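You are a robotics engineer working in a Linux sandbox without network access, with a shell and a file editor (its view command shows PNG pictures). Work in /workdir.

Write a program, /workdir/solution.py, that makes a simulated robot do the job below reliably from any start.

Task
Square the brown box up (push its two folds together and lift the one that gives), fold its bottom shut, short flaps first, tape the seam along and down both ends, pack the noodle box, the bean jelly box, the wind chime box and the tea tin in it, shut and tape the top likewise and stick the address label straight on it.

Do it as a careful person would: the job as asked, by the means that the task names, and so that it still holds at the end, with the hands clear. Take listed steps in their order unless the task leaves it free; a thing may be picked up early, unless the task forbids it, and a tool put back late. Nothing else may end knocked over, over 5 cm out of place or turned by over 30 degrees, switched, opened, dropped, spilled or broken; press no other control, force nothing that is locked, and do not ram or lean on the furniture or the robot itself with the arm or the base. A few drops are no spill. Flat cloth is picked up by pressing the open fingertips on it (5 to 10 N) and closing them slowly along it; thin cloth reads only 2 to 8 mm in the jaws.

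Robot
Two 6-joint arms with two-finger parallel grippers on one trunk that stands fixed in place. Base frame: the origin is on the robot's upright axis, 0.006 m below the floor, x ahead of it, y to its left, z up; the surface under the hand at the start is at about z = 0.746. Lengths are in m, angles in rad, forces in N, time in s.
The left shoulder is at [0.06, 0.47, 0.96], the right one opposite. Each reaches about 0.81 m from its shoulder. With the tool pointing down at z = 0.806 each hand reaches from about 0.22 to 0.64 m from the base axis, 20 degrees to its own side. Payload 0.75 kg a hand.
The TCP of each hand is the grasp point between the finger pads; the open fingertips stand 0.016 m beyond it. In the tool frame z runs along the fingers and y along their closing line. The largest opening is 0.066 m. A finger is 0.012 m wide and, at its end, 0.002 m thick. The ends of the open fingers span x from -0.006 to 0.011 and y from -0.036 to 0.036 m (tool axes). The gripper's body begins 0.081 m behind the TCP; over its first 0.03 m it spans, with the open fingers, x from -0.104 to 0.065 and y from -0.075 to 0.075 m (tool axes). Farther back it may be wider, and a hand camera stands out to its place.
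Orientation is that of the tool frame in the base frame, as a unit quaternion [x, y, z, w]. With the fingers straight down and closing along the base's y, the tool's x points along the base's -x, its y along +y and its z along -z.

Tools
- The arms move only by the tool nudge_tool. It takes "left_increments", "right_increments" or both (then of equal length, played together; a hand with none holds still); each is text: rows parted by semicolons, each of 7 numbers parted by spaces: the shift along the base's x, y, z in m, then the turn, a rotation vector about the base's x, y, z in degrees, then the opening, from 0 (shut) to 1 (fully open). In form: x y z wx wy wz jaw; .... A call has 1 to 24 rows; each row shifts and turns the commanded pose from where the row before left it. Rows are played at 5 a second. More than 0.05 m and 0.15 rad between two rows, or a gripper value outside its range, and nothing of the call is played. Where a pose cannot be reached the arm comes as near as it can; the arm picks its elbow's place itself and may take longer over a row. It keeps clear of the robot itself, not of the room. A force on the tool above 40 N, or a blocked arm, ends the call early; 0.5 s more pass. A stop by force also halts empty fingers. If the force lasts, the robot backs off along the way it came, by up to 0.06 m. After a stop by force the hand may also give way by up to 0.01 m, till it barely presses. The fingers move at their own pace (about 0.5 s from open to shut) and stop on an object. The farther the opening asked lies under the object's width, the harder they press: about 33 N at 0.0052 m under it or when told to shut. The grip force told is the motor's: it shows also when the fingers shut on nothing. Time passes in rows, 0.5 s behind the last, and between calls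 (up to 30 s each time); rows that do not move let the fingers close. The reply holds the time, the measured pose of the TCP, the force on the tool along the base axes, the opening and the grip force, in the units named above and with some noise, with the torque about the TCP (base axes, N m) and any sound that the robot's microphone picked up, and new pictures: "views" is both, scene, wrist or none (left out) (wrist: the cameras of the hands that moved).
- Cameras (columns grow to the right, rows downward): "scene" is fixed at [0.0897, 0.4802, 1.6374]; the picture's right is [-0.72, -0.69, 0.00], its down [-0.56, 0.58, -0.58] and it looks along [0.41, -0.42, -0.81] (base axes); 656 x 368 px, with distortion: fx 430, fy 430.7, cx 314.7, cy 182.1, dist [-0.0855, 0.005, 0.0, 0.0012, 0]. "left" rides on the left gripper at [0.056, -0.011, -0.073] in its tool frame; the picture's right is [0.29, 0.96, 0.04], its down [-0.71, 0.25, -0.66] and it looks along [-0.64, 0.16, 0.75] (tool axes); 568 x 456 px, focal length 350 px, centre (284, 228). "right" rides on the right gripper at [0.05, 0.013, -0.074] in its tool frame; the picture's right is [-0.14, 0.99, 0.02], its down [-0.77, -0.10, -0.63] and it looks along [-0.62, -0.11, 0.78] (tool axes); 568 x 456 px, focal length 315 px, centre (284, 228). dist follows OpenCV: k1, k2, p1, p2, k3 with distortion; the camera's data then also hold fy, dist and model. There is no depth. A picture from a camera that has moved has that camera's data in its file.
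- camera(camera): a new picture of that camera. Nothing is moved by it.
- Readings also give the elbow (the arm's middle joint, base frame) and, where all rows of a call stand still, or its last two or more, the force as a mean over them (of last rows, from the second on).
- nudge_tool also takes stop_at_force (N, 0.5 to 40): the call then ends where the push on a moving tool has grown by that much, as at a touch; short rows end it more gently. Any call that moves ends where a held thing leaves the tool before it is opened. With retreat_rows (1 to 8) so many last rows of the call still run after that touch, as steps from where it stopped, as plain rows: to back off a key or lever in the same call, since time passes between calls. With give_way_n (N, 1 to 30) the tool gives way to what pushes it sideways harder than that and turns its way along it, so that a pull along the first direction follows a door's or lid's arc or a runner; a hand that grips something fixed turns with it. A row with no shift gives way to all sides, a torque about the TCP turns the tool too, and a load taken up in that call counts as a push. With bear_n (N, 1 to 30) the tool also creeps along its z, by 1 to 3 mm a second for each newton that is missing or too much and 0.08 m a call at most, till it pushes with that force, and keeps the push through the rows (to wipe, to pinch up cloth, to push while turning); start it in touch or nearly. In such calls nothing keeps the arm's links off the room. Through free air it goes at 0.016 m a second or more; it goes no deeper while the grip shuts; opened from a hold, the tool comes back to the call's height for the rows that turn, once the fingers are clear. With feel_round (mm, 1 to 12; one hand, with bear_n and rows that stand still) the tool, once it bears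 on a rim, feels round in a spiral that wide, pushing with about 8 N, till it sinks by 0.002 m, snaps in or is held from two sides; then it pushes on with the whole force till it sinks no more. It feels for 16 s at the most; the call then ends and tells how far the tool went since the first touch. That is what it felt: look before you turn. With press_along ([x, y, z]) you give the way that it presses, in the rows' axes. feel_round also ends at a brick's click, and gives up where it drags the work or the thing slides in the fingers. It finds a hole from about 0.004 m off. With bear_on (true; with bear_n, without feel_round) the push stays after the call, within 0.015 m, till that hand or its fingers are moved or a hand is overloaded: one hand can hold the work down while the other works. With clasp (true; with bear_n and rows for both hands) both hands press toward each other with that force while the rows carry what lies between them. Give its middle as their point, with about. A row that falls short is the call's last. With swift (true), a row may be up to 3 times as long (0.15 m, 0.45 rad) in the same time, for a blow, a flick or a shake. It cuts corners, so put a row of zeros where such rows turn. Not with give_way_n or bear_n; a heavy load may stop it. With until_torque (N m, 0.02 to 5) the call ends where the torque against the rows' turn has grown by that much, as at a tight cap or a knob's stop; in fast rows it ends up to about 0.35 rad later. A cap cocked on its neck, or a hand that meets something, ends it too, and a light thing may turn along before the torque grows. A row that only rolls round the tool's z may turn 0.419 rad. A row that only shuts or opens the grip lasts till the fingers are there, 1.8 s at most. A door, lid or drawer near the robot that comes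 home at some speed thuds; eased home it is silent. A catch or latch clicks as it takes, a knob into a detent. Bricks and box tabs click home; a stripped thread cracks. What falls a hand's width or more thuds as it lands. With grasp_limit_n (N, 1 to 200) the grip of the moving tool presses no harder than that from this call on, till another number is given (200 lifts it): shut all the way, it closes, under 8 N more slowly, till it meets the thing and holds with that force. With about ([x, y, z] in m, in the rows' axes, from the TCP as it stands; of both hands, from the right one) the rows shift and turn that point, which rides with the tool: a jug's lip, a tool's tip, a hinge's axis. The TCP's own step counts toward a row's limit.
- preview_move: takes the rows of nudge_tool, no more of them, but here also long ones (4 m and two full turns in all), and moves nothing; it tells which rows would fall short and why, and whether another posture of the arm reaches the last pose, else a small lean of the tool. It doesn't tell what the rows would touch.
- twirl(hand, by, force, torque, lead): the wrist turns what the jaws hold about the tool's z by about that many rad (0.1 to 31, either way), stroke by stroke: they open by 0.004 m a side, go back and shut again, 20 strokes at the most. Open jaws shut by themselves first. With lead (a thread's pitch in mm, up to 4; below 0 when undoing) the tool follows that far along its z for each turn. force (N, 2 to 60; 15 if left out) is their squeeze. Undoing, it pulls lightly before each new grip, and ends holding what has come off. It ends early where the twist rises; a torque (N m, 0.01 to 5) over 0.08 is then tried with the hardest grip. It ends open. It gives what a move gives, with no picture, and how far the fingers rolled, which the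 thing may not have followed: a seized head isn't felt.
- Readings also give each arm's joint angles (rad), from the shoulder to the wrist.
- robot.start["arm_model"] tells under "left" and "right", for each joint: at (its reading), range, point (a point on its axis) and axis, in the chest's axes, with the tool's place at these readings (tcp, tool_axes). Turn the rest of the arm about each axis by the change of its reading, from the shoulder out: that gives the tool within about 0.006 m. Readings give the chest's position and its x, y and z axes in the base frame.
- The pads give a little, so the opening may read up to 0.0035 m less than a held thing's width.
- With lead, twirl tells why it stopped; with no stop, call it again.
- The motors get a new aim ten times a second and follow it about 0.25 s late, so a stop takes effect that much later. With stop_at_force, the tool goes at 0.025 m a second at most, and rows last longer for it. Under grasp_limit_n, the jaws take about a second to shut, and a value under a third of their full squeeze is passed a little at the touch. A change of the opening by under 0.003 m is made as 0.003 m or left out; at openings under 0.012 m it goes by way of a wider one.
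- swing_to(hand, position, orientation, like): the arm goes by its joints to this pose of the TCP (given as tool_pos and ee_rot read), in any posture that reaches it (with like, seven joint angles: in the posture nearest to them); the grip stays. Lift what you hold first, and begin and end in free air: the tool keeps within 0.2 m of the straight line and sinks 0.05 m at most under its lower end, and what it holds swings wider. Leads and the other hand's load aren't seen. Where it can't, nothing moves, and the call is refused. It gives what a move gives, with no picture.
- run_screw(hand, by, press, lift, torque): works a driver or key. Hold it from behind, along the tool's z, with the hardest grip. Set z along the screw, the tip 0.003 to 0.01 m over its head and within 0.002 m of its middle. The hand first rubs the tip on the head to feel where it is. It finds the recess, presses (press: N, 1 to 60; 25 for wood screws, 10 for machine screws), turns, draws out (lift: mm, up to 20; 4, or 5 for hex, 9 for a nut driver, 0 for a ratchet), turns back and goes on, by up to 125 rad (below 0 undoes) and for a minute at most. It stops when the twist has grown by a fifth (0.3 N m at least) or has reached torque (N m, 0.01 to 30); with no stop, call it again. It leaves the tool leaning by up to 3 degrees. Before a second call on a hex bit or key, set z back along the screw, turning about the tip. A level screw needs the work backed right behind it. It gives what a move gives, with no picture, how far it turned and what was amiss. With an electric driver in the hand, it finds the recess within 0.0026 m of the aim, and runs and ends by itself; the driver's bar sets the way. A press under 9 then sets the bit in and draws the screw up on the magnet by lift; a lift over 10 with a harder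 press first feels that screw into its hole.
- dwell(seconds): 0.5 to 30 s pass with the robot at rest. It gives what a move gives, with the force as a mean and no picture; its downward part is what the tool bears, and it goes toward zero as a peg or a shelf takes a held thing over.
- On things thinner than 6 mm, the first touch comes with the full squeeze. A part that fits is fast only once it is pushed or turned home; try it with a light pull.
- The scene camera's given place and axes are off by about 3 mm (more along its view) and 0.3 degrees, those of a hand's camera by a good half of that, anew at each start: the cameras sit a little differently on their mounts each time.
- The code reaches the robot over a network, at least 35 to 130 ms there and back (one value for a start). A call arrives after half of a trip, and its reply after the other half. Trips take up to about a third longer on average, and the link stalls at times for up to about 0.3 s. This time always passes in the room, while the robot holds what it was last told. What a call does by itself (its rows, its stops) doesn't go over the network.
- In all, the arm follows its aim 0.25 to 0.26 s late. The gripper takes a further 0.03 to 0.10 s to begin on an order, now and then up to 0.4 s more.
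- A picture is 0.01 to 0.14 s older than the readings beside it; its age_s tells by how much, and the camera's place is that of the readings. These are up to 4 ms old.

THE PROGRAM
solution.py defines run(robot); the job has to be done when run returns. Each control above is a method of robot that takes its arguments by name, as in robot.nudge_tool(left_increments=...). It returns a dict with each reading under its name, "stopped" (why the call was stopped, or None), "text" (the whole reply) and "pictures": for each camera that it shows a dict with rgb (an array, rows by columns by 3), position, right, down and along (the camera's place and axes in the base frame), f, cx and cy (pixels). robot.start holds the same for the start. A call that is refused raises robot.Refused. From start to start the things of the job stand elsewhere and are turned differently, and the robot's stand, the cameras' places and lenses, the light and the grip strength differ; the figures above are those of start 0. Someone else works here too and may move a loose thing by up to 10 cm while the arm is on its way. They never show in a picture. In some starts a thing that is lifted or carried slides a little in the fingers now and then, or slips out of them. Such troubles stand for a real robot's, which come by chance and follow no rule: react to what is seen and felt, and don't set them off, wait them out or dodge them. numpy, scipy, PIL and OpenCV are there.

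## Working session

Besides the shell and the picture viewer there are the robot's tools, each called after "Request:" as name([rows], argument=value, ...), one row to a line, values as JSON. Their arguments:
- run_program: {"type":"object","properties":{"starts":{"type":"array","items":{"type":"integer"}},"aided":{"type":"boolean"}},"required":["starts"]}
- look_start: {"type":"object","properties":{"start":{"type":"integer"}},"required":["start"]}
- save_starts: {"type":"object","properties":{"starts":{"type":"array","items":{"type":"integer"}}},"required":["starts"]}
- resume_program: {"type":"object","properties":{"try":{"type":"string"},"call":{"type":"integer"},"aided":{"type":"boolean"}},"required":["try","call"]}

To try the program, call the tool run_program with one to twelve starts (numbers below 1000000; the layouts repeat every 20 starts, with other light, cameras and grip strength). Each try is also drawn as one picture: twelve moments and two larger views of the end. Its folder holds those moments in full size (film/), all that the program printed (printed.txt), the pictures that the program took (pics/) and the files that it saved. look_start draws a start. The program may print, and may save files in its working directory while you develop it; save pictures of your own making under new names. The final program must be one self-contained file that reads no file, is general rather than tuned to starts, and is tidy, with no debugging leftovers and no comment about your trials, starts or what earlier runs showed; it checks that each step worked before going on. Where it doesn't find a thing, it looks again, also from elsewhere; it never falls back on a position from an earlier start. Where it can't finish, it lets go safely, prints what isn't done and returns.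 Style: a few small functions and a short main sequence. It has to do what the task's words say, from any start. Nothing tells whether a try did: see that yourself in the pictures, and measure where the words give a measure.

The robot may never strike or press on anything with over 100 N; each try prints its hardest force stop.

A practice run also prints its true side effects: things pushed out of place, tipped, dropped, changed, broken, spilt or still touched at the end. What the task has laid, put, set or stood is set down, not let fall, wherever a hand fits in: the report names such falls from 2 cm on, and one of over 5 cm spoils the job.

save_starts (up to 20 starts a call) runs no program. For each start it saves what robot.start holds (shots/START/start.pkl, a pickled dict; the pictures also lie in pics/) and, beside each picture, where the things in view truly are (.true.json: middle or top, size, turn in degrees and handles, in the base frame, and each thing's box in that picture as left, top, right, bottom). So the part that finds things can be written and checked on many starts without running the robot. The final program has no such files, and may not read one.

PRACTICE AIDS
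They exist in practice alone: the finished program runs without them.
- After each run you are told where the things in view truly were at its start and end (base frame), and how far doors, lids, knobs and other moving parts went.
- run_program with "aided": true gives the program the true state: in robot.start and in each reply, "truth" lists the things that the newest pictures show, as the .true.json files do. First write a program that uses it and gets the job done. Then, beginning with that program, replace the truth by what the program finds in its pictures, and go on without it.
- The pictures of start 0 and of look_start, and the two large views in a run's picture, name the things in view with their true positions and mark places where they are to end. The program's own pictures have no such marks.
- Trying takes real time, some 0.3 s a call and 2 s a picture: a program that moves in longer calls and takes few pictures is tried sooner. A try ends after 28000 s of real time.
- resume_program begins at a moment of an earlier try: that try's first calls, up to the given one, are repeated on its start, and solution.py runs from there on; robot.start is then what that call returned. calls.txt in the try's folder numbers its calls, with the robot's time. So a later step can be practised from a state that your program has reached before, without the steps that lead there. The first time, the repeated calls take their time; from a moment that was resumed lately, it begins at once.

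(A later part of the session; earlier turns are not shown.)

```bash
cd /workdir && cat src/a_geom.py src/b_arm.py
```

```text
"""Makes up a shipping box with two arms, packs it, tapes it shut and labels it.

Poses are 4 x 4 matrices in the robot's base frame. Lengths are in m, joint angles in rad and
all other angles in degrees.
"""
import itertools
import re
from collections import namedtuple
from contextlib import suppress
from functools import cached_property, lru_cache, partial

import cv2
import numpy as np
from scipy.optimize import differential_evolution, least_squares
from scipy.sparse.csgraph import dijkstra
from scipy.spatial.transform import Rotation


class Trouble(Exception):
    """A step did not work."""


class OutOfReach(Trouble):
    """An arm fell short of a pose."""


class Blocked(Trouble):
    """An arm was stopped on its way."""


class Missed(Trouble):
    """A thing was not where the hand went for it, or did not stay in the fingers."""


# ---------------------------------------------------------------- geometry

X, Y, Z = np.eye(3)
BASE = np.eye(4)
CUBE = np.array(list(itertools.product((-0.5, 0.5), repeat=3)))
DRUM = np.array([(np.cos(a) / 2, np.sin(a) / 2, z) for z in (-0.5, 0.5) for a in np.arange(24) * np.pi / 12])


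def vec(*values):
    return np.array(values, float)


def norm(v):
    return float(np.linalg.norm(v))


def unit(v):
    return np.asarray(v, float) / norm(v)


def sin(degrees):
    return np.sin(np.radians(degrees))


def cos(degrees):
    return np.cos(np.radians(degrees))


def wrap(degrees, period=360):
    return (degrees + period / 2) % period - period / 2


def rot(rotation_vector):
    return cv2.Rodrigues(np.asarray(rotation_vector, float))[0]


def rotvec(T):
    return Rotation.from_matrix(T[:3, :3]).as_rotvec()


def pose(p, R=BASE[:3, :3]):
    T = np.eye(4)
    T[:3, :3], T[:3, 3] = R, p
    return T


def shift(*p):
    return pose(np.ravel(p))


def turn(axis, degrees):
    return pose(0, rot(axis * np.radians(degrees)))


def level(x, y, z, yaw):
    """The pose of a thing that lies level."""
    return shift(x, y, z) @ turn(Z, yaw)


def yaw_of(T):
    return float(np.degrees(np.arctan2(T[1, 0], T[0, 0])))


def inv(T):
    return pose(-T[:3, :3].T @ T[:3, 3], T[:3, :3].T)


def apply(T, points):
    return np.asarray(points, float) @ T[:3, :3].T + T[:3, 3]


def pointing(p, z, y):
    """The pose at p with its z axis along z and its y axis as near to y as can be."""
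    z = unit(z)
    x = unit(np.cross(y, z))
    return pose(p, np.column_stack([x, np.cross(z, x), z]))


def blend(A, B, t):
    return pose(A[:3, 3] * (1 - t) + B[:3, 3] * t, rot(rotvec(B @ inv(A)) * t) @ A[:3, :3])


def apart(A, B):
    """Distance and angle (rad) between two poses."""
    return vec(norm(A[:3, 3] - B[:3, 3]), np.arccos(np.clip((np.sum(A[:3, :3] * B[:3, :3]) - 1) / 2, -1, 1)))


def densely(way):
    """The poses of a way, and more between them."""
    return [blend(A, B, t) for A, B in zip(way, way[1:])
            for t in np.linspace(0, 1, int(apart(A, B)[0] / 0.035) + 1, endpoint=False)] + [way[-1]]


class Block(namedtuple("Block", "T size shape", defaults=[CUBE])):
    """A cuboid or a cylinder, centred on its pose."""

    @property
    def corners(self):
        return apply(self.T, self.shape * self.size)

    @property
    def skin(self):
        return skin(self.corners) if len(self.shape) == len(CUBE) else self.corners

    def moved(self, T):
        return self._replace(T=T @ self.T)

    def gaps(self, points):
        """How far outside each of the points lies."""
        local = np.abs((points - self.T[:3, 3]) @ self.T[:3, :3]).T
        if len(self.shape) > len(CUBE):
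            local[0], local[1] = np.hypot(local[0], local[1]), 0
        x, y, z = local - self.size[:, None] / 2
        return (np.sqrt(np.maximum(x, 0) ** 2 + np.maximum(y, 0) ** 2 + np.maximum(z, 0) ** 2)
                + np.minimum(np.maximum(np.maximum(x, y), z), 0))


def span(T, low, high, shape=CUBE):
    """The block between two opposite corners that are given in the frame T."""
    return Block(T @ shift(np.add(low, high) / 2), np.abs(np.subtract(high, low)), shape)


def skin(corners, spacing=0.012):
    """Points all over the faces of a body with eight corners."""
    counts = [int(norm(corners[k] - corners[0]) / spacing) + 2 for k in (4, 2, 1)]
    grid = np.array(list(itertools.product(*(np.linspace(-1, 1, n) for n in counts))))
    grid = grid[np.abs(grid).max(1) > 0.999]
    return np.prod(0.5 + grid[:, None] * CUBE, axis=2) @ corners


def skins(blocks):
    return np.vstack([block.skin for block in blocks])


def clearances(points, blocks, enough=0.03):
    """The least gap between the points and each block; a gap over `enough` counts as that."""
    middle = points.mean(0, keepdims=True)
    reach = np.sqrt(np.square(points - middle).sum(1).max()) + enough
    return np.array([block.gaps(points).min(initial=enough) if block.gaps(middle) < reach else enough for block in blocks])


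def clearance(points, blocks, enough=0.03):
    return clearances(points, blocks, enough).min(initial=enough)


# ---------------------------------------------------------------- arms

UPPER_ARM, FOREARM, HAND, CRANK = 0.3059, 0.300, 0.200, 0.1965
JOINT_LOW = vec(-1.0, -1.78, 0.06, -3.0, -1.8, -3.0)
JOINT_HIGH = vec(2.0, 1.19, 3.05, 3.0, 2.15, 3.0)
FRICTION = vec(0.0026, 0.009, 0.007, 0.002, 0.004, 0.003)  # how far a joint trails its command
LOAD_FRICTION = vec(0, 0.44, 0, 0, 0, 0)  # and how much more, as a share of its sag
STIFFNESS = vec(110, 230, 700, 85, 140, 16)  # N m / rad
LEVER = vec(0.5, 0.5, 0.4, 0.2, 0.22, 0.12)  # about how far a joint moves the hand, m / rad
PARKED = vec(-0.1, -0.4, 1.8, 0, 1.6, 0)
OPEN = 0.066
TIP = shift(0.003, 0, 0.016)  # midway between the fingertips, in the tool frame

Plan = namedtuple("Plan", "cost q way opening choice")


def tip_at(T, p, z, y):
    """The tool pose with the fingertips at p, the fingers along z and closing along y, all in the frame T."""
    return T @ pointing(p, z, y) @ inv(TIP)


def finger_parts(opening):
    """The corners of the two fingers in the tool frame."""
    sections = [((-0.002, 0.008), (0.0, 0.002), 0.016), ((-0.03, 0.03), (0.005, 0.031), -0.054),
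                ((-0.03, 0.03), (0.0, 0.031), -0.072)]
    return [np.array([(xs[i], side * (opening / 2 + ys[j]), z) for i in (0, 1) for j in (0, 1) for xs, ys, z in ends])
            for side in (-1, 1) for ends in zip(sections, sections[1:])]


PALM = [span(BASE, low, high).corners for low, high in (
    ((-0.02, -0.075, -0.096), (0.02, 0.075, -0.072)), ((-0.035, -0.04, -0.2), (0.035, 0.04, -0.096)),
    ((0.02, -0.03, -0.11), (0.068, 0.03, -0.067)), ((-0.117, -0.027, -0.145), (-0.035, 0.027, -0.092)))]


@lru_cache(maxsize=None)
def hand_skin(opening):
    return np.vstack([skin(part, 0.011) for part in finger_parts(opening)] + [skin(part, 0.016) for part in PALM])


class Arm:
    """Kinematics and state of one arm. Joint angles are the true ones unless named otherwise."""

    def __init__(self, name, start):
        self.name = name
        self.sign = -1.0 if name == "left" else 1.0
        self.shoulder = np.add(start["chest position"], start["arm_model"][name]["point"][1])
        tool = pose(start[name + "_tool_pos"], Rotation.from_quat(start[name + "_ee_rot"]).as_matrix())
        self.camera = inv(tool) @ camera_pose(start["pictures"][name])
        self.mount_error = BASE
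        self.offset = np.zeros(6)  # true joint angles less their readings
        self.opening, self.busy = OPEN, False  # it is busy while it holds the box down
        self.carry()
        self.read(start)
        self.lose_track()

    def read(self, reply):
        self.reading = np.delete(reply[self.name + "_joint angles"], 2)
        self.width, self.squeeze = reply[self.name + "_gripper_width"], reply[self.name + "_grasp_force"]
        self.force = norm(reply[self.name + "_contact_force"])

    def lose_track(self):
        """Guess the commanded pose from the readings, till the next swing sets it anew."""
        self.lost = True
        self.trim = np.zeros(6)  # lasting difference between reading and command
        self.lead = np.zeros(6)  # how far the command runs ahead to overcome friction
        self.wanted = self.reading
        self.command = self.step_to(self.q)

    def carry(self, thing=None):
        """Note what the hand holds, given in the tool frame."""
        self.held, self.cargo, self.weight = (thing, thing.blocks(), thing.kind.weight) if thing else (None, [], 0.0)
        self.cargo_skin = [block.skin for block in self.cargo]

    @property
    def q(self):
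        return self.reading + self.offset

    @property
    def goal(self):
        return self.wanted + self.offset

    @property
    def at(self):
        """Where the tool is."""
        return self.fk(self.q)

    @property
    def aim(self):
        """Where the tool was last sent."""
        return self.fk(self.goal)

    def links(self, q):
        """Elbow, wrist and tool pose."""
        base = rot(Z * self.sign * q[0])
        elbow = self.shoulder + base @ vec(np.sin(q[1] + CRANK), 0, np.cos(q[1] + CRANK)) * UPPER_ARM
        fore = base @ rot(Y * (q[1] + q[2]))
        wrist = elbow + fore[:, 2] * FOREARM
        R = fore @ rot(Z * self.sign * q[3]) @ rot(Y * q[4]) @ rot(Z * self.sign * q[5])
        return elbow, wrist, pose(wrist + R[:, 2] * HAND, R)

    def fk(self, q):
        return self.links(q)[2]

    def postures(self, T):
        """All joint angles that put the tool at T."""
        w = T[:3, 3] - T[:3, 2] * HAND - self.shoulder
        d = norm(w)
        if not 0.19 < d < UPPER_ARM + FOREARM - 0.006:
            return []
        yaw, lean = np.arctan2(w[1], w[0]), np.arctan2(np.hypot(w[0], w[1]), w[2])
        upper = lean - np.arccos((UPPER_ARM ** 2 + d * d - FOREARM ** 2) / (2 * UPPER_ARM * d)) - CRANK
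        fore = lean + np.arccos((FOREARM ** 2 + d * d - UPPER_ARM ** 2) / (2 * FOREARM * d))
        M = (rot(Z * yaw) @ rot(Y * fore)).T @ T[:3, :3]
        both = [vec(self.sign * yaw, upper, fore - upper, self.sign * np.arctan2(k * M[1, 2], k * M[0, 2]),
                    k * np.arccos(np.clip(M[2, 2], -1, 1)), self.sign * np.arctan2(k * M[2, 1], -k * M[2, 0]))
                for k in (1, -1)]
        return [q for q in both if np.all((JOINT_LOW < q - self.offset) & (q - self.offset < JOINT_HIGH))]

    def ik(self, T, near):
        found = self.postures(T)
        if not found:
            raise Trouble(f"the {self.name} hand cannot reach {T[:3, 3].round(3)}")
        return min(found, key=lambda q: np.abs(q - near).sum())

    def strain(self, q):
        """How awkward a posture is: stretched, near a straight wrist, near a stop or with the elbow out. 1 is the most to use."""
        stretch = norm(self.links(q)[1] - self.shoulder) + 0.009 * self.weight
        to_stop = np.minimum(q - self.offset - JOINT_LOW, JOINT_HIGH - q + self.offset).min()
        elbow_out = -np.sin(q[1]) * np.sin(q[0]) * (self.sign < 0)
        return max((stretch - 0.5) / 0.075, (0.45 - abs(q[4] - self.offset[4])) / 0.25, (0.3 - to_stop) / 0.27, elbow_out / 0.2,
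                   -q[1] / 0.7, 0)

    def give(self, q, force, point):
        """How far the joints give under a force at a point of the tool frame."""
        elbow, wrist, T = self.links(q)
        across = rot(Z * self.sign * q[0]) @ Y
        axes = [Z * self.sign, across, across, unit(wrist - elbow) * self.sign,
                T[:3, :3] @ rot(-Z * self.sign * q[5]) @ Y, T[:3, 2] * self.sign]
        levers = apply(T, point) - [self.shoulder, self.shoulder, elbow, wrist, wrist, wrist]
        return np.sum(np.cross(levers, force) * axes, axis=1) / STIFFNESS

    def pressing(self, T, force, point=TIP[:3, 3]):
        """The pose to aim at so that the tool, held up at T, presses with that force, or as hard as the force limit allows."""
        outward = abs(force @ unit(T[:3, 3] - self.shoulder))  # this way the joints' friction counts toward the limit
        force = force / max((norm(force) + 0.7 * outward) / 33, 1)
        return next((self.fk(q + self.give(q, force, point)) for q in self.postures(T)), T)

    def sag(self, q):
        """How far the joints give under the weight of the arm and its cargo."""
        elbow, wrist, T = self.links(q)
        out = rot(Z * self.sign * q[0]) @ X
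        hand, fore = T[:3, 3] - wrist, unit(wrist - elbow)
        pitch_axis = T[:3, :3] @ rot(-Z * self.sign * q[5]) @ Y
        a, b, c = (elbow - self.shoulder) @ out, (wrist - elbow) @ out, hand @ out
        own = vec(0, 0.065 * a + 0.012 * b + 0.016 * c + 0.0065, 0.008 * (b + c) + 0.0036,
                  -0.04 * self.sign * np.cross(fore, hand)[2], -0.017 * np.cross(pitch_axis, hand)[2], 0)
        return own + (self.give(q, -self.weight * Z, self.cargo[0].T[:3, 3]) if self.weight else 0)

    def step_to(self, q):
        """Make q the goal and return the command that brings the arm there."""
        sag = self.sag(q)
        friction = FRICTION + LOAD_FRICTION * sag
        self.lead = np.clip(self.lead + 4 * (q - self.goal), -friction, friction)
        self.wanted = q - self.offset
        return self.fk(self.wanted + self.lead - sag - self.trim)

    def hand_points(self, T, opening):
        """Points on the hand and its cargo."""
        return apply(T, np.vstack([hand_skin(round(opening, 3))] + self.cargo_skin))

    def limbs(self, q):
        """Upper arm and forearm as blocks."""
        elbow, wrist, _ = self.links(q)
        across = rot(Z * self.sign * q[0]) @ Y
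        return [Block(pointing((a + b) / 2, b - a, across), vec(thick, 0.09, 0.35))
                for a, b, thick in ((self.shoulder, elbow, 0.13), (elbow, wrist, 0.07))]

    def blocks(self, q):
        """The whole arm as an obstacle."""
        T = self.fk(q)
        hand = [span(T, part.min(0), part.max(0)) for part in finger_parts(self.opening) + PALM]
        return hand + self.limbs(q) + [block.moved(T) for block in self.cargo]

    def choose(self, way_of, blocks, touched=(), breaks=(), **ranges):
        """The best of the ways way_of(**choice), for all choices from the ranges; early values are preferred.

        A way is a list of tool poses, with free travel at its breaks; one of the ranges is the opening. Only the ends of the fingers may come
        near the touched blocks. A cost over 1 tells that the way is too tight or too far off.
        """
        best = Plan(np.inf, None, [self.aim], self.opening, None)
        for ranks in sorted(itertools.product(*(range(len(values)) for values in ranges.values())), key=sum):
            if 0.02 * sum(ranks) > best.cost:
                break
            choice = {name: values[k] for (name, values), k in zip(ranges.items(), ranks)}
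            way, points = way_of(**choice), hand_skin(round(choice["opening"], 3))
            parts = np.split(np.array(way), breaks)
            efforts = [self.effort(part) for part in parts]
            cost, q = max(effort for effort, _ in efforts) + 0.02 * sum(ranks), efforts[0][1]
            tight = 0.0
            for T in itertools.chain.from_iterable(map(densely, parts)):
                if cost + tight >= best.cost:
                    break
                room = min(clearance(self.hand_points(T, choice["opening"]), blocks),
                           clearance(apply(T, points[points[:, 2] < -0.03]), touched))
                tight = max(tight, max(1.2 - room / 0.012, 0) ** 2)
            if cost + tight < best.cost:
                best = Plan(cost + tight, q, way, choice["opening"], choice)
        return best

    def follow(self, way, q):
        """The postures along a way that is begun in the posture q, and more between them where they differ much."""
        path = [q]
        for A, B in zip(way, way[1:]):
            parts = int(np.abs(self.ik(B, path[-1]) - path[-1]).max() / 0.7) + 1
            for T in [blend(A, B, k / parts) for k in range(1, parts)] + [B]:
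                path.append(self.ik(T, path[-1]))
        return path

    def effort(self, way):
        """How hard it is on the arm to follow a way, and the posture to begin it in."""
        options = [(np.inf, None)]
        for q in self.postures(way[0]):
            with suppress(Trouble):
                path = self.follow(way, q)
                if np.abs(np.diff(path, axis=0)).max(initial=0) < 1.2:
                    options.append((0.7 * max(map(self.strain, path)) ** 3 + 0.08 * norm((q - self.goal) * LEVER), q))
        return min(options, key=lambda option: option[0])

    def exits(self, q):
        """Postures by which the hand may get from q out into free air."""
        T = self.fk(q)
        out = unit((T[:3, 3] - self.shoulder) * (1, 1, 0))
        steps = [up * (Z - out * up) + aside * np.cross(Z, out) - back * T[:3, 2]
                 for back, aside, up in itertools.product((0, 0.05), (0, 0.05, -0.05), (0, 0.06, 0.14, 0.24))]
        near = [self.ik(shift(step) @ T, q) for step in steps[1:] if self.postures(shift(step) @ T)]
        high = [vec(pan, *lift, *q[3:]) for pan in (q[0], 0.15, 0.5) for lift in ((-0.1, 1.6), (-0.1, 1.2))]
        return [k for k in near + high if self.strain(k) <= max(1, self.strain(q))]

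    def route(self, q, blocks, tight=False):
        """The shortest chain of joint moves from the present goal to q that keeps clear of the blocks.

        Near its ends it may come as near to each block as it is there, and a tight route as near to all as to the nearest.
        """
        def room(k):
            forearm = self.limbs(k)[1].corners
            gaps = np.minimum(clearances(self.hand_points(self.fk(k), max(self.opening, self.width)), blocks),
                              clearances(np.vstack(np.linspace(forearm[::2], forearm[1::2], 8)), blocks) + 0.01)
            return gaps.min(initial=1) if tight else gaps

        def free(k):
            first, last = (gaps - 0.003 + 0.06 * norm((k - end) * LEVER) for end, gaps in ends)
            return np.all(room(k) > np.minimum(first, last).clip(max=0.02))

        @lru_cache(maxsize=None)
        def barred(a, b):
            between = np.linspace(nodes[a], nodes[b], int(lengths[a, b] / 0.014) + 2)
            return not all(map(free, np.random.default_rng(0).permutation(between)))

        ends = [(k, room(k)) for k in (self.goal, q)]
        nodes = np.array([self.goal, q, *filter(free, self.exits(self.goal) + self.exits(q))])
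        lengths = np.linalg.norm((nodes - nodes[:, None]) * LEVER, axis=2) + 0.01
        while (onward := dijkstra(lengths, indices=1, return_predecessors=True)[1])[0] >= 0:
            chain = [0]
            while chain[-1] != 1 and not barred(chain[-1], onward[chain[-1]]):
                chain.append(onward[chain[-1]])
            if chain[-1] == 1:
                return nodes[chain]
            lengths[onward[chain[-1]], chain[-1]] = np.inf
        if tight:
            raise Trouble(f"there is no clear way for the {self.name} arm")
        return self.route(q, blocks, tight=True)


def row_text(A, B, opening):
    return " ".join(f"{v:.6f}" for v in (*(B - A)[:3, 3], *np.degrees(rotvec(B @ inv(A))), min(opening / OPEN, 1)))


class Motion:
    """Moves both arms."""

    def __init__(self, robot):
        self.robot, self.heard = robot, []
        self.left, self.right = self.arms = Arm("left", robot.start), Arm("right", robot.start)

    def other(self, arm):
        return self.right if arm is self.left else self.left

    def call(self, control, arms=(), **arguments):
        """Use one of the robot's controls, which moves the given arms."""
        try:
            reply = getattr(self.robot, control)(**arguments)
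        except self.robot.Refused as refusal:
            raise Trouble(f"the robot refused a move: {refusal}")
        for arm in self.arms:
            arm.read(reply)
        self.heard += re.findall(r"\w+", "".join(re.findall(r"heard:(.*)", reply["text"])))
        if reply["stopped"] or "out of reach" in reply["text"] and "grasp_limit_n" not in arguments:
            for arm in self.arms if reply["stopped"] else arms:
                arm.lose_track()
            kind = Missed if "left the tool" in reply["text"] else OutOfReach if "out of reach" in reply["text"] else Blocked
            raise kind(f"a move was cut short: {reply['stopped'] or 'out of reach'}")
        return reply

    def wait(self, seconds):
        self.call("dwell", seconds=seconds)

    def swing(self, arm, q):
        """Go to q through free air; this also makes the commanded pose known."""
        arm.command, arm.lost = arm.step_to(q), False
        self.call("swing_to", [arm], hand=arm.name, position=arm.command[:3, 3].tolist(),
                  orientation=Rotation.from_matrix(arm.command[:3, :3]).as_quat().tolist(),
                  like=np.insert(q - arm.offset, 2, 0).tolist())

    def play(self, paths, **options):
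        """Follow joint paths, one for each arm that moves; the shorter path waits at its end."""
        rows = {arm: [] for arm in paths}
        for arm, path in paths.items():
            if arm.lost:
                self.swing(arm, path[0])
        for k in range(max(map(len, paths.values()))):
            targets = {arm: arm.step_to(path[min(k, len(path) - 1)]) for arm, path in paths.items()}
            parts = max(int(max(apart(arm.command, T) / (0.048, 0.145))) + 1 for arm, T in targets.items())
            for arm, T in targets.items():
                way = [blend(arm.command, T, part / parts) for part in range(parts + 1)]
                rows[arm] += [row_text(A, B, arm.opening) for A, B in zip(way, way[1:])]
                arm.command = T
        count = len(next(iter(rows.values())))
        for chunk in np.array_split(np.arange(count), (count + 23) // 24):
            texts = {arm.name + "_increments": ";".join(rows[arm][k] for k in chunk) for arm in paths}
            self.call("nudge_tool", paths, **texts, **options)

    def move(self, ways, speed=0.1):
        """Go along straight lines through the given poses, the arms keeping in step."""
        paths = {arm: [arm.goal] for arm in ways}
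        for targets in zip(*ways.values()):
            legs = {arm: (arm.fk(paths[arm][-1]), T) for arm, T in zip(ways, targets)}
            parts = max(int(max(apart(*leg) / (speed / 5, min(speed * 1.4, 0.13)))) + 1 for leg in legs.values())
            for (arm, leg), k in itertools.product(legs.items(), range(parts)):
                paths[arm].append(arm.ik(blend(*leg, (k + 1) / parts), paths[arm][-1]))
                if np.abs(paths[arm][-1] - paths[arm][-2]).max() > 0.7:
                    raise Trouble(f"the {arm.name} wrist would flip")
        self.play({arm: path[1:] for arm, path in paths.items()})

    def go(self, arm, *way, speed=0.1):
        self.move({arm: way}, speed)

    def travel(self, arm, q, blocks):
        """Go to the posture q by a clear route."""
        blocks = blocks + self.other(arm).blocks(self.other(arm).q)
        arm.trim = arm.trim / 2
        for last_try in (False, False, True):
            chain = arm.route(q, blocks)
            pace = np.maximum(LEVER / (0.025 if arm.cargo else 0.045), 1 / 0.16)
            path = [k for a, b in zip(chain, chain[1:]) for k in np.linspace(a, b, int(norm((b - a) * pace)) + 2)][1:]
            try:
                return self.play({arm: path})
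            except Blocked:
                reached = np.argmin([norm((k - arm.q) * LEVER) for k in path])
                self.swing(arm, path[max(reached - 2, 0)])
                raise
            except OutOfReach:
                if last_try:
                    raise

    def settle(self, *arms):
        """In free air, take out what is left between goal and reading."""
        for _ in range(3):
            off = [arm for arm in arms if max(apart(arm.at, arm.aim) / (0.0025, 0.02)) > 1]
            if not off:
                return
            for arm in off:
                error = arm.q - arm.goal
                arm.trim = np.clip(arm.trim + 0.6 * error, -0.04, 0.04)
                arm.lead = arm.lead - 4 * error
            self.play({arm: [arm.goal] for arm in off})

    def grip(self, arms, opening, force=200):
        for arm in arms:
            arm.opening = opening
        self.play({arm: [arm.goal] * 2 for arm in arms}, grasp_limit_n=force)
```

```bash
cd /workdir && cat src/c_view.py src/d_things.py
```

```text
# ---------------------------------------------------------------- pictures

MAP_CELL = 0.004
MAP = np.stack(np.meshgrid(np.arange(0.1, 0.9, MAP_CELL), np.arange(-0.75, 0.75, MAP_CELL), [0]), -1)[:, :, 0]


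def camera_pose(picture):
    axes = np.column_stack([picture["right"], picture["down"], picture["along"]])
    return pose(picture["position"], Rotation.from_matrix(axes).as_matrix())


def ramp(values, zero, one):
    return np.clip((values - zero) / (one - zero), 0, 1)


def sample(image, pixels):
    """The image's values at a grid of pixels, NaN outside it."""
    grid = np.clip(pixels, -9, 9999).astype(np.float32)
    return cv2.remap(np.float32(image), grid[..., 0], grid[..., 1], cv2.INTER_LINEAR, borderValue=(np.nan,) * 3)


class View:
    """A picture with its camera and with the arms' readings at that moment."""

    def __init__(self, picture, arms, arm=None):
        self.raw = np.asarray(picture["rgb"])
        self.f = vec(picture["f"], picture.get("fy", picture["f"]))
        self.c = vec(picture["cx"], picture["cy"]) - 0.5
        self.dist = np.array(picture.get("dist", np.zeros(5)), float)
        self.told, self.arm = camera_pose(picture), arm
        self.states = {other: (other.reading, other.width, other.cargo) for other in arms}
        self.white = np.ones(3)
        self.correct(BASE)

    def correct(self, scene_error):
        """Put the camera where it truly is."""
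        if self.arm:
            reading = self.states[self.arm][0]
            self.T = self.arm.fk(reading + self.arm.offset) @ inv(self.arm.fk(reading)) @ self.told @ self.arm.mount_error
        else:
            self.T = self.told @ scene_error

    def project(self, points):
        v = (points - self.T[:3, 3]) @ self.T[:3, :3]
        depth = np.maximum(v[..., 2], 1e-3)
        x, y = v[..., 0] / depth, v[..., 1] / depth
        k1, k2, p1, p2, k3 = self.dist
        r2 = np.minimum(x * x + y * y, 2.0)
        gain = 1 + r2 * (k1 + r2 * (k2 + r2 * k3))
        return np.stack([x * gain + 2 * p1 * x * y + p2 * (r2 + 2 * x * x),
                         y * gain + p1 * (r2 + 2 * y * y) + 2 * p2 * x * y], -1) * self.f + self.c

    def cover(self, bodies):
        """The pixels that convex bodies, each given by its corners, take up."""
        mask = np.zeros(self.raw.shape[:2], np.uint8)
        for corners in bodies:
            if apply(inv(self.T), corners)[:, 2].min() > -0.02:
                hull = cv2.convexHull(np.int32(np.clip(self.project(corners), -3e4, 3e4) * 8))
                cv2.fillConvexPoly(mask, hull, 1, shift=3)
        return mask

    def hidden(self, blocks=(), cargo=True):
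        """The pixels that show the robot or one of the blocks."""
        bodies = [block.corners for block in blocks]
        for arm, (reading, width, held) in self.states.items():
            q = reading + arm.offset
            parts = finger_parts(width) + PALM * (arm is not self.arm) + [block.corners for block in held] * cargo
            bodies += [apply(arm.fk(q), part) for part in parts]
            bodies += [limb.corners for limb in arm.limbs(q) if arm is not self.arm]
        return cv2.dilate(self.cover(bodies), np.ones((7, 7) if self.arm else (3, 3))) > 0

    def table_grey(self, height):
        """Colours of the grey pixels in the middle of the table, each scaled to a mean of 1."""
        grid = MAP[70:290:2, 50:140:2] + height * Z
        colours = sample(np.where(self.hidden()[..., None], np.nan, self.raw), self.project(grid)).reshape(-1, 3)
        high, low = colours.max(1), colours.min(1)
        colours = colours[(high < 248) & (low > 55) & (high < 1.45 * low)]
        return colours / colours.mean(1, keepdims=True)

    @cached_property
    def rgb(self):
        return np.float32(np.minimum(self.raw / self.white, 255 / self.white.max()))

    @cached_property
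    def tint(self):
        """Hue (0 red, 60 yellow, 120 green, 240 blue) and strength of each pixel's colour."""
        r, g, b = cv2.split(np.log(cv2.GaussianBlur(self.rgb, (0, 0), 0.7) + 12))
        return cv2.cartToPolar(r - (g + b) / 2, (g - b) * 0.866, angleInDegrees=True)[::-1]

    @cached_property
    def lightness(self):
        """Each pixel's brightness against that of the picture's light parts."""
        grey = self.rgb.max(2)
        return grey / np.percentile(grey, 88)


def tinted(hue, spread, weakest, strongest=9.0):
    """A colour: a function that tells for each pixel of a view how like it is, from 0 to 1."""
    def likeness(view):
        hues, strength = view.tint
        return (ramp(np.abs(wrap(hues - hue)), spread + 8, spread) * ramp(strength, 0.55 * weakest, weakest)
                * ramp(strength, 1.25 * strongest, strongest))
    return likeness


def dark(view):
    return ramp(view.lightness, 0.72, 0.58) * ramp(view.tint[1], 0.42, 0.3)


def not_dark(view):
    return 1 - dark(view)


def white(view):
    return ramp(view.lightness, 0.72, 0.86) * ramp(view.tint[1], 0.2, 0.12)


def printed(view):
    """Dark strokes on a light ground."""
    ground = cv2.morphologyEx(view.lightness, cv2.MORPH_CLOSE, np.ones((17, 17)))
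    ink = ramp(view.lightness / ground, 0.8, 0.55) * ramp(ground, 0.7, 0.85) * ramp(view.tint[1], 0.25, 0.15)
    return ramp(cv2.blur(ink, (7, 7)), 0, 0.4)


def either(*colours):
    return lambda view: np.max([colour(view) for colour in colours], axis=0)


def both(*colours):
    return lambda view: np.min([colour(view) for colour in colours], axis=0)


def filled(colour):
    """The colour's patches together with what is printed on them."""
    def likeness(view):
        patches = cv2.morphologyEx(np.uint8(colour(view) > 0.5), cv2.MORPH_CLOSE, np.ones((3, 3)))
        result = np.zeros(patches.shape, np.float32)
        for contour in cv2.findContours(patches, cv2.RETR_EXTERNAL, cv2.CHAIN_APPROX_SIMPLE)[0]:
            hull, (x, y, w, h) = cv2.convexHull(contour), cv2.boundingRect(contour)
            if patches[y:y + h, x:x + w].sum() > 0.22 * cv2.contourArea(hull):
                cv2.fillConvexPoly(result, hull, 1)
        return result
    return likeness


def from_above(views, colour, hidden, height):
    """How much of the colour each view shows in each cell of the map, taken at that height; NaN where it is not seen."""
    return np.array([sample(np.where(mask, np.nan, colour(view)), view.project(MAP + height * Z))
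                     for view, mask in zip(views, hidden)])


def search(views, marks, hidden, yaws, allowed=1):
    """The few places (x, y and yaw) where a thing is most likely to lie.

    The marks are (block, colour) pairs of the thing at the origin. Each should show its colour, and its surroundings not.
    """
    maps = []
    for block, colour in marks:
        seen = from_above(views, colour, hidden, block.T[2, 3])
        maps.append(np.float32((np.nansum(seen, 0) + 0.05) / (np.isfinite(seen).sum(0) + 0.3)) ** 2)
    peaks = []
    for yaw in yaws:
        score = allowed
        for (block, _), likeness in zip(marks, maps):
            outline = apply(turn(Z, yaw), block.corners)[:, :2] / MAP_CELL
            half = int(np.abs(outline).max()) + 8
            inside = np.zeros((2 * half + 1,) * 2, np.float32)
            cv2.fillConvexPoly(inside, cv2.convexHull(np.int32((outline + half) * 8)), 1, shift=3)
            around = cv2.dilate(inside, np.ones((15, 15))) - cv2.dilate(inside, np.ones((7, 7)))
            contrast = cv2.filter2D(likeness, -1, inside / inside.sum() - 1.7 * around / around.sum())
            score = score * (np.maximum(contrast, 0) + 0.02)
        cell = np.unravel_index(score.argmax(), score.shape)
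        peaks.append(vec(score[cell], *MAP[cell][:2], yaw))
    places = []
    for peak in sorted(peaks, key=lambda peak: -peak[0]):
        if all(np.abs((peak[1:] - place) / (0.03, 0.03, 14)).max() > 1 for place in places):
            places.append(peak[1:])
    return places[:5]


def outline_points(view, bodies, hidden, merged):
    """Points on the visible outline of convex bodies, as weights on their corners, and the outward directions there."""
    pixels = view.project(np.vstack(bodies))
    count = len(pixels)
    weights, normals, first = [np.zeros((0, count))], [np.zeros((0, 2))], 0
    for corners in bodies:
        hull = first + cv2.convexHull(np.float32(pixels[first:first + len(corners)]), returnPoints=False)[:, 0]
        first += len(corners)
        for i, j in zip(hull, np.roll(hull, -1)):
            edge = pixels[j] - pixels[i]
            if 1.5 < norm(edge) < 3000:
                t = np.linspace(0, 1, 2 * int(norm(edge) / 7) + 3)[1::2]
                weights.append(np.zeros((len(t), count)))
                weights[-1][:, i], weights[-1][:, j] = 1 - t, t
                normals.append(np.tile(unit((edge[1], -edge[0])), (len(t), 1)))
    weights, normals = np.vstack(weights), np.vstack(normals)
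    if len(weights):
        at = view.project(weights @ np.vstack(bodies))[None]
        keep = (sample(hidden, at)[0] == 0) & (sample(view.cover(bodies * merged), at + 2.5 * normals)[0] < 0.3)
        weights, normals = weights[keep], normals[keep]
    return weights, normals


def find_edges(view, likeness, pixels, normals, reach, merged):
    """How far out along each normal the colour ends; NaN where it is not seen to end."""
    steps = np.arange(-reach - 5.0, reach + 6.0)
    lines = pixels[:, None] + normals[:, None] * steps[:, None]
    beside = normals[:, None, ::-1] * (1.5, -1.5)
    like = sample(likeness, lines)
    rgb = np.mean([sample(view.rgb, lines + k * beside) for k in (-1, 0, 1)], axis=0)
    middle = np.arange(5, len(steps) - 5)
    inside, outside = (np.max([like[:, middle + side * k] for k in ks], axis=0) for side, ks in ((-1, (2, 3)), (1, (3,))))
    slope = np.nan_to_num(np.linalg.norm(np.gradient(rgb, axis=1), axis=2))
    sharp = np.sqrt(slope[:, middle] / (slope[:, middle] + 12))
    score = np.nan_to_num(inside - merged * outside) * sharp * (1 - 0.15 * np.abs(steps[middle]) / reach)
    score *= (slope[:, middle] >= slope[:, middle - 1]) & (slope[:, middle] >= slope[:, middle + 1])
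    rows, best = np.arange(len(pixels)), middle[score.argmax(1)]
    before, peak, after = (slope[rows, best + k] for k in (-1, 0, 1))
    fraction = np.clip((before - after) / (2 * (before + after - 2 * peak) - 1e-6), -0.5, 0.5)
    return np.where(score.max(1) > 0.22, steps[best] + fraction, np.nan)


def rough_fit(views, blocks_of, limits, colour, hidden):
    """The values, within the limits to either side, at which blocks_of(values) covers most of the colour and least else."""
    def misfit(values):
        bodies = [block.corners for block in blocks_of(values)]
        return sum(loss[view.cover(bodies) > 0].sum() for view, loss in zip(views, losses))

    losses = [(0.5 - colour(view)) * ~mask * (1 if view.arm else 3) for view, mask in zip(views, hidden)]
    return differential_evolution(misfit, list(zip(-limits, limits)), maxiter=30, popsize=4, polish=False, seed=0).x


Fit = namedtuple("Fit", "values share")


def best_fit(fits):
    return max(fits, key=lambda result: result.share)


def fit(views, blocks_of, guess, doubt, colour, hidden, reaches=(16, 10, 5, 3, 2), merged=True):
    """Adjust the values until the outline of blocks_of(values) lies on the colour's edges in the views.

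    doubt tells how far off each guess may be. Unless they are merged, each block has an outline of its own.
    The result also tells what share of the outline agrees with the views.
    """
    likeness = [np.where(mask, np.nan, colour(view)) for view, mask in zip(views, hidden)]

    def bodies_at(change):
        return [block.corners for block in blocks_of(guess + change * doubt)]

    def misses(change):
        corners = np.vstack(bodies_at(change))
        return [np.sum((view.project(weights @ corners) - edge) * normals, axis=1) for view, weights, normals, edge in marks]

    def residuals(change):
        miss = np.nan_to_num(np.concatenate(misses(change))) / scale
        return np.r_[np.sign(miss) * np.sqrt(np.log1p(miss ** 2)) * 0.5, change]

    change = np.zeros(len(guess))
    for reach in reaches:
        bodies, marks, scale = bodies_at(change), [], max(reach / 4, 0.7)
        for view, like, mask in zip(views, likeness, hidden):
            weights, normals = outline_points(view, bodies, mask, merged)
            edge = view.project(weights @ np.vstack(bodies))
            if len(edge):
                edge += normals * find_edges(view, like, edge, normals, reach if view.arm else reach // 3 + 2, merged)[:, None]
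            marks.append((view, weights, normals, edge))
        change = least_squares(residuals, change, max_nfev=6, ftol=1e-3).x
    agreed = np.abs(np.concatenate(misses(change))) < 2
    return Fit(guess + change * doubt, agreed.sum() / (len(agreed) + 10))


# ---------------------------------------------------------------- the things of the job

BROWN = tinted(36, 13, 0.26, 0.62)
CARD, FLAP = 0.004, 0.0813
SHORT, LONG = [0, 2], [1, 3]  # the walls, counted round the box from the one on its +x side
HALF = (0.115, 0.08, 0.115, 0.08)  # from the box's middle to the inside of each wall
HINGE = (0.0465, 0.0505, 0.0465, 0.0505)  # from the middle of each wall to its flaps
END, SIDE, TOP = HALF[0] + CARD, HALF[1] + CARD, HINGE[1] + CARD  # the outside of the shut box, from its middle
ACROSS = -90  # the yaw at which each hand has one end of the box before it
ASLANT = -37  # the yaw at which the right hand can go all along the seam


class Carton:
    """The brown box. Its x runs along the seams and its z toward the end that is being worked on."""

    def __init__(self, T, corner=2.0, upper=(0, 0, 0, 0), lower=(0, 0, 0, 0)):
        self.T, self.corner = T, corner  # the corner angle is 90 when the box is square
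        self.upper, self.lower = vec(*upper), vec(*lower)  # how far each flap is folded inward

    def wall(self, k):
        """The frame in the middle of a wall's inner face, with x outward."""
        if k in SHORT:
            return self.T @ turn(Z, 90 * k) @ level(HALF[k], 0, 0, self.corner - 90)
        return self.T @ turn(Z, 90 * k) @ shift(HALF[k] * sin(self.corner), -HALF[k] * cos(self.corner), 0)

    def walls(self):
        return [span(self.wall(k), (0, -HALF[k - 1], -HINGE[k]), (CARD, HALF[k - 1], HINGE[k])) for k in range(4)]

    def rim(self, k, end=1):
        return self.wall(k) @ shift(0, 0, end * HINGE[k])

    def hinge(self, k, end=1):
        """The frame in the middle of a flap's crease, with the flap along its z and x out of its outer face."""
        return self.rim(k, end) @ turn(Y, -self.upper[k] if end > 0 else self.lower[k])

    def flaps(self, end):
        return [span(self.hinge(k, end), (0, 0.0027 - HALF[k - 1], 0), (CARD, HALF[k - 1] - 0.0027, end * FLAP))
                for k in range(4)]

    def blocks(self):
        return self.walls() + self.flaps(1) + self.flaps(-1)

    def holds(self, thing):
        return self.lower.min() > 45 and np.all(np.abs((inv(self.T) @ thing.T)[:2, 3]) < HALF[:2])

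    def at(self, T):
        return Carton(T, self.corner, self.upper, self.lower)

    def resting(self, height):
        """The same box, raised or lowered so that it rests on that height."""
        return self.at(shift(0, 0, height - min(block.corners[:, 2].min() for block in self.blocks())) @ self.T)


def lying_carton(x, y, table, yaw, corner):
    return Carton(level(x, y, table + CARD + HALF[1] * sin(corner), yaw) @ turn(X, 90), corner)


BLUE, WINE = tinted(217, 12, 0.3), tinted(-1, 16, 0.27, 0.62)
CREAM = both(tinted(48, 16, 0.11, 0.3), lambda view: ramp(view.lightness, 0.4, 0.55))
GREEN, GOLD, MINT = tinted(103, 20, 0.2), tinted(52, 12, 0.25), tinted(145, 18, 0.15)
RED, ORANGE = tinted(2, 13, 0.62), tinted(35, 11, 0.75)


class Kind:
    """A loose thing. Its frame is on the table; the fingers close along its y."""

    size, yaws = vec(), range(0, 180, 5)
    spins, pitches = (0, 180), (0, 10, -10, 20, -20, 15, 25, 30, -30, 38, 45, 52, 60)  # how the hand may be turned and leant on it
    force, weight, merged = 12, 1.0, True
    enough = 0.62  # so much of its outline has to agree with the pictures
    leans = 40  # how far it may lean after a fall
    other_holds = (0,)  # how far along it may be taken where its usual hold is hard to get at

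    def __init__(self, name, colour, **traits):
        self.__dict__.update(name=name, colour=colour, **traits)

    def bulk(self, size):
        """The room that it takes up."""
        return [Block(shift(0, 0, size[2] / 2), size, CUBE if len(self.yaws) > 1 else DRUM)]

    def body(self, size):
        """The parts whose outline, in its colour, tells exactly where it is."""
        return self.bulk(size)

    @cached_property
    def marks(self):
        """The parts, with their colours, that tell it from other things."""
        return [(self.bulk(self.size)[0], filled(self.colour))]

    def hold(self, size):
        """Where the fingertips take it."""
        return vec(0, 0, size[2] - 0.018)

    def openings(self, size):
        return [min(size[1] + play, OPEN) for play in (0.015, 0.009)]


class Thing(namedtuple("Thing", "kind T size")):
    def blocks(self):
        return [block.moved(self.T) for block in self.kind.bulk(self.size)]

    def body(self):
        return [block.moved(self.T) for block in self.kind.body(self.size)]

    def moved(self, T):
        return self._replace(T=T @ self.T)

    def changed(self, change):
        """The thing shifted along x and y, turned about x, y and z and grown by so much, with its foot as high as before."""
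        T = shift(*change[:2], 0) @ pose(self.T[:3, 3], rot(np.radians(change[2:5])) @ self.T[:3, :3])
        thing = Thing(self.kind, T, self.size + change[5:])
        return thing.moved(shift(0, 0, self.foot() - thing.foot())) if change[2:4].any() else thing

    def foot(self):
        return min(block.corners[:, 2].min() for block in self.blocks())

    def lying(self):
        return self._replace(T=level(*self.T[:3, 3], yaw_of(self.T)))


def patch(width, height, shape=CUBE):
    return Block(shift(0, 0, height), vec(width, width, 0), shape)


NOODLES = Kind("noodle box", BLUE, size=vec(0.17, 0.05, 0.032), other_holds=(-0.033, 0.033))
JELLY = Kind("bean jelly box", WINE, size=vec(0.125, 0.044, 0.03), other_holds=(-0.033, 0.033))
CHIME = Kind("wind chime box", either(CREAM, white), size=vec(0.055, 0.055, 0.054), spins=(0, 90, 180, 270),
             yaws=range(0, 90, 5), marks=[(patch(0.054, 0.02), filled(CREAM)), (patch(0.024, 0.054), printed)], merged=False,
             body=lambda size: [Block(shift(0, 0, size[2] / 2), size), Block(shift(0, 0, size[2]), size * (1, 1, 0))])
TIN = Kind("tea tin", either(GREEN, GOLD), size=vec(0.05, 0.05, 0.07), spins=range(0, 360, 30), yaws=(0,), enough=0.45, leans=95,
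           marks=[(patch(0.05, 0.015, DRUM), filled(GREEN)), (patch(0.05, 0.066, DRUM), filled(GOLD))])
GOODS = (NOODLES, JELLY, CHIME, TIN)

HANDLE = span(BASE, (-0.1524, -0.0267, 0.0153), (-0.0236, -0.0073, 0.0427))
NECK = span(BASE, (-0.08, -0.0267, 0.0153), (-0.0236, -0.0073, 0.0427))  # the part of the handle that is in view from close by
ROLL = span(BASE, (-0.017, -0.045, 0.005), (0.091, 0.063, 0.054), DRUM)
HUB = span(BASE, (-0.001, -0.029, 0.054), (0.075, 0.047, 0.055), DRUM)
ROLLER = span(BASE, (0.1295, -0.0625, 0.003), (0.1535, -0.0385, 0.055), DRUM)
NOSE = span(BASE, (0.06, -0.055, 0.0), (0.14, -0.015, 0.055))
GUN = Kind("tape gun", either(RED, ORANGE), yaws=range(0, 360, 6), spins=(180, 0), force=200, weight=4.7,
           enough=0.45, marks=[(HUB, RED), (HANDLE, RED)], body=lambda size: [ROLL, HANDLE, NECK], openings=lambda size: [0.046],
           bulk=lambda size: [ROLL, ROLLER, NOSE, HANDLE], hold=lambda size: vec(-0.033, -0.017, 0.021), other_holds=(-0.05,))

SHEET = span(BASE, (-0.038, -0.057, 0.075), (0.038, 0.057, 0.0755))
HEADER = span(BASE, (-0.038, 0.037, 0.075), (0.038, 0.057, 0.075))
FEEDER = span(BASE, (-0.06, -0.033, 0), (0.06, 0.085, 0.075))
OVERHANG = span(BASE, (-0.04, -0.059, 0.02), (0.04, 0, 0.076))
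LABEL = Kind("address label", either(white, MINT), yaws=range(0, 360, 6), body=lambda size: [SHEET], enough=0.5,
             marks=[(SHEET, either(white, MINT)), (HEADER, MINT), (FEEDER, filled(dark))], bulk=lambda size: [OVERHANG, FEEDER])
```

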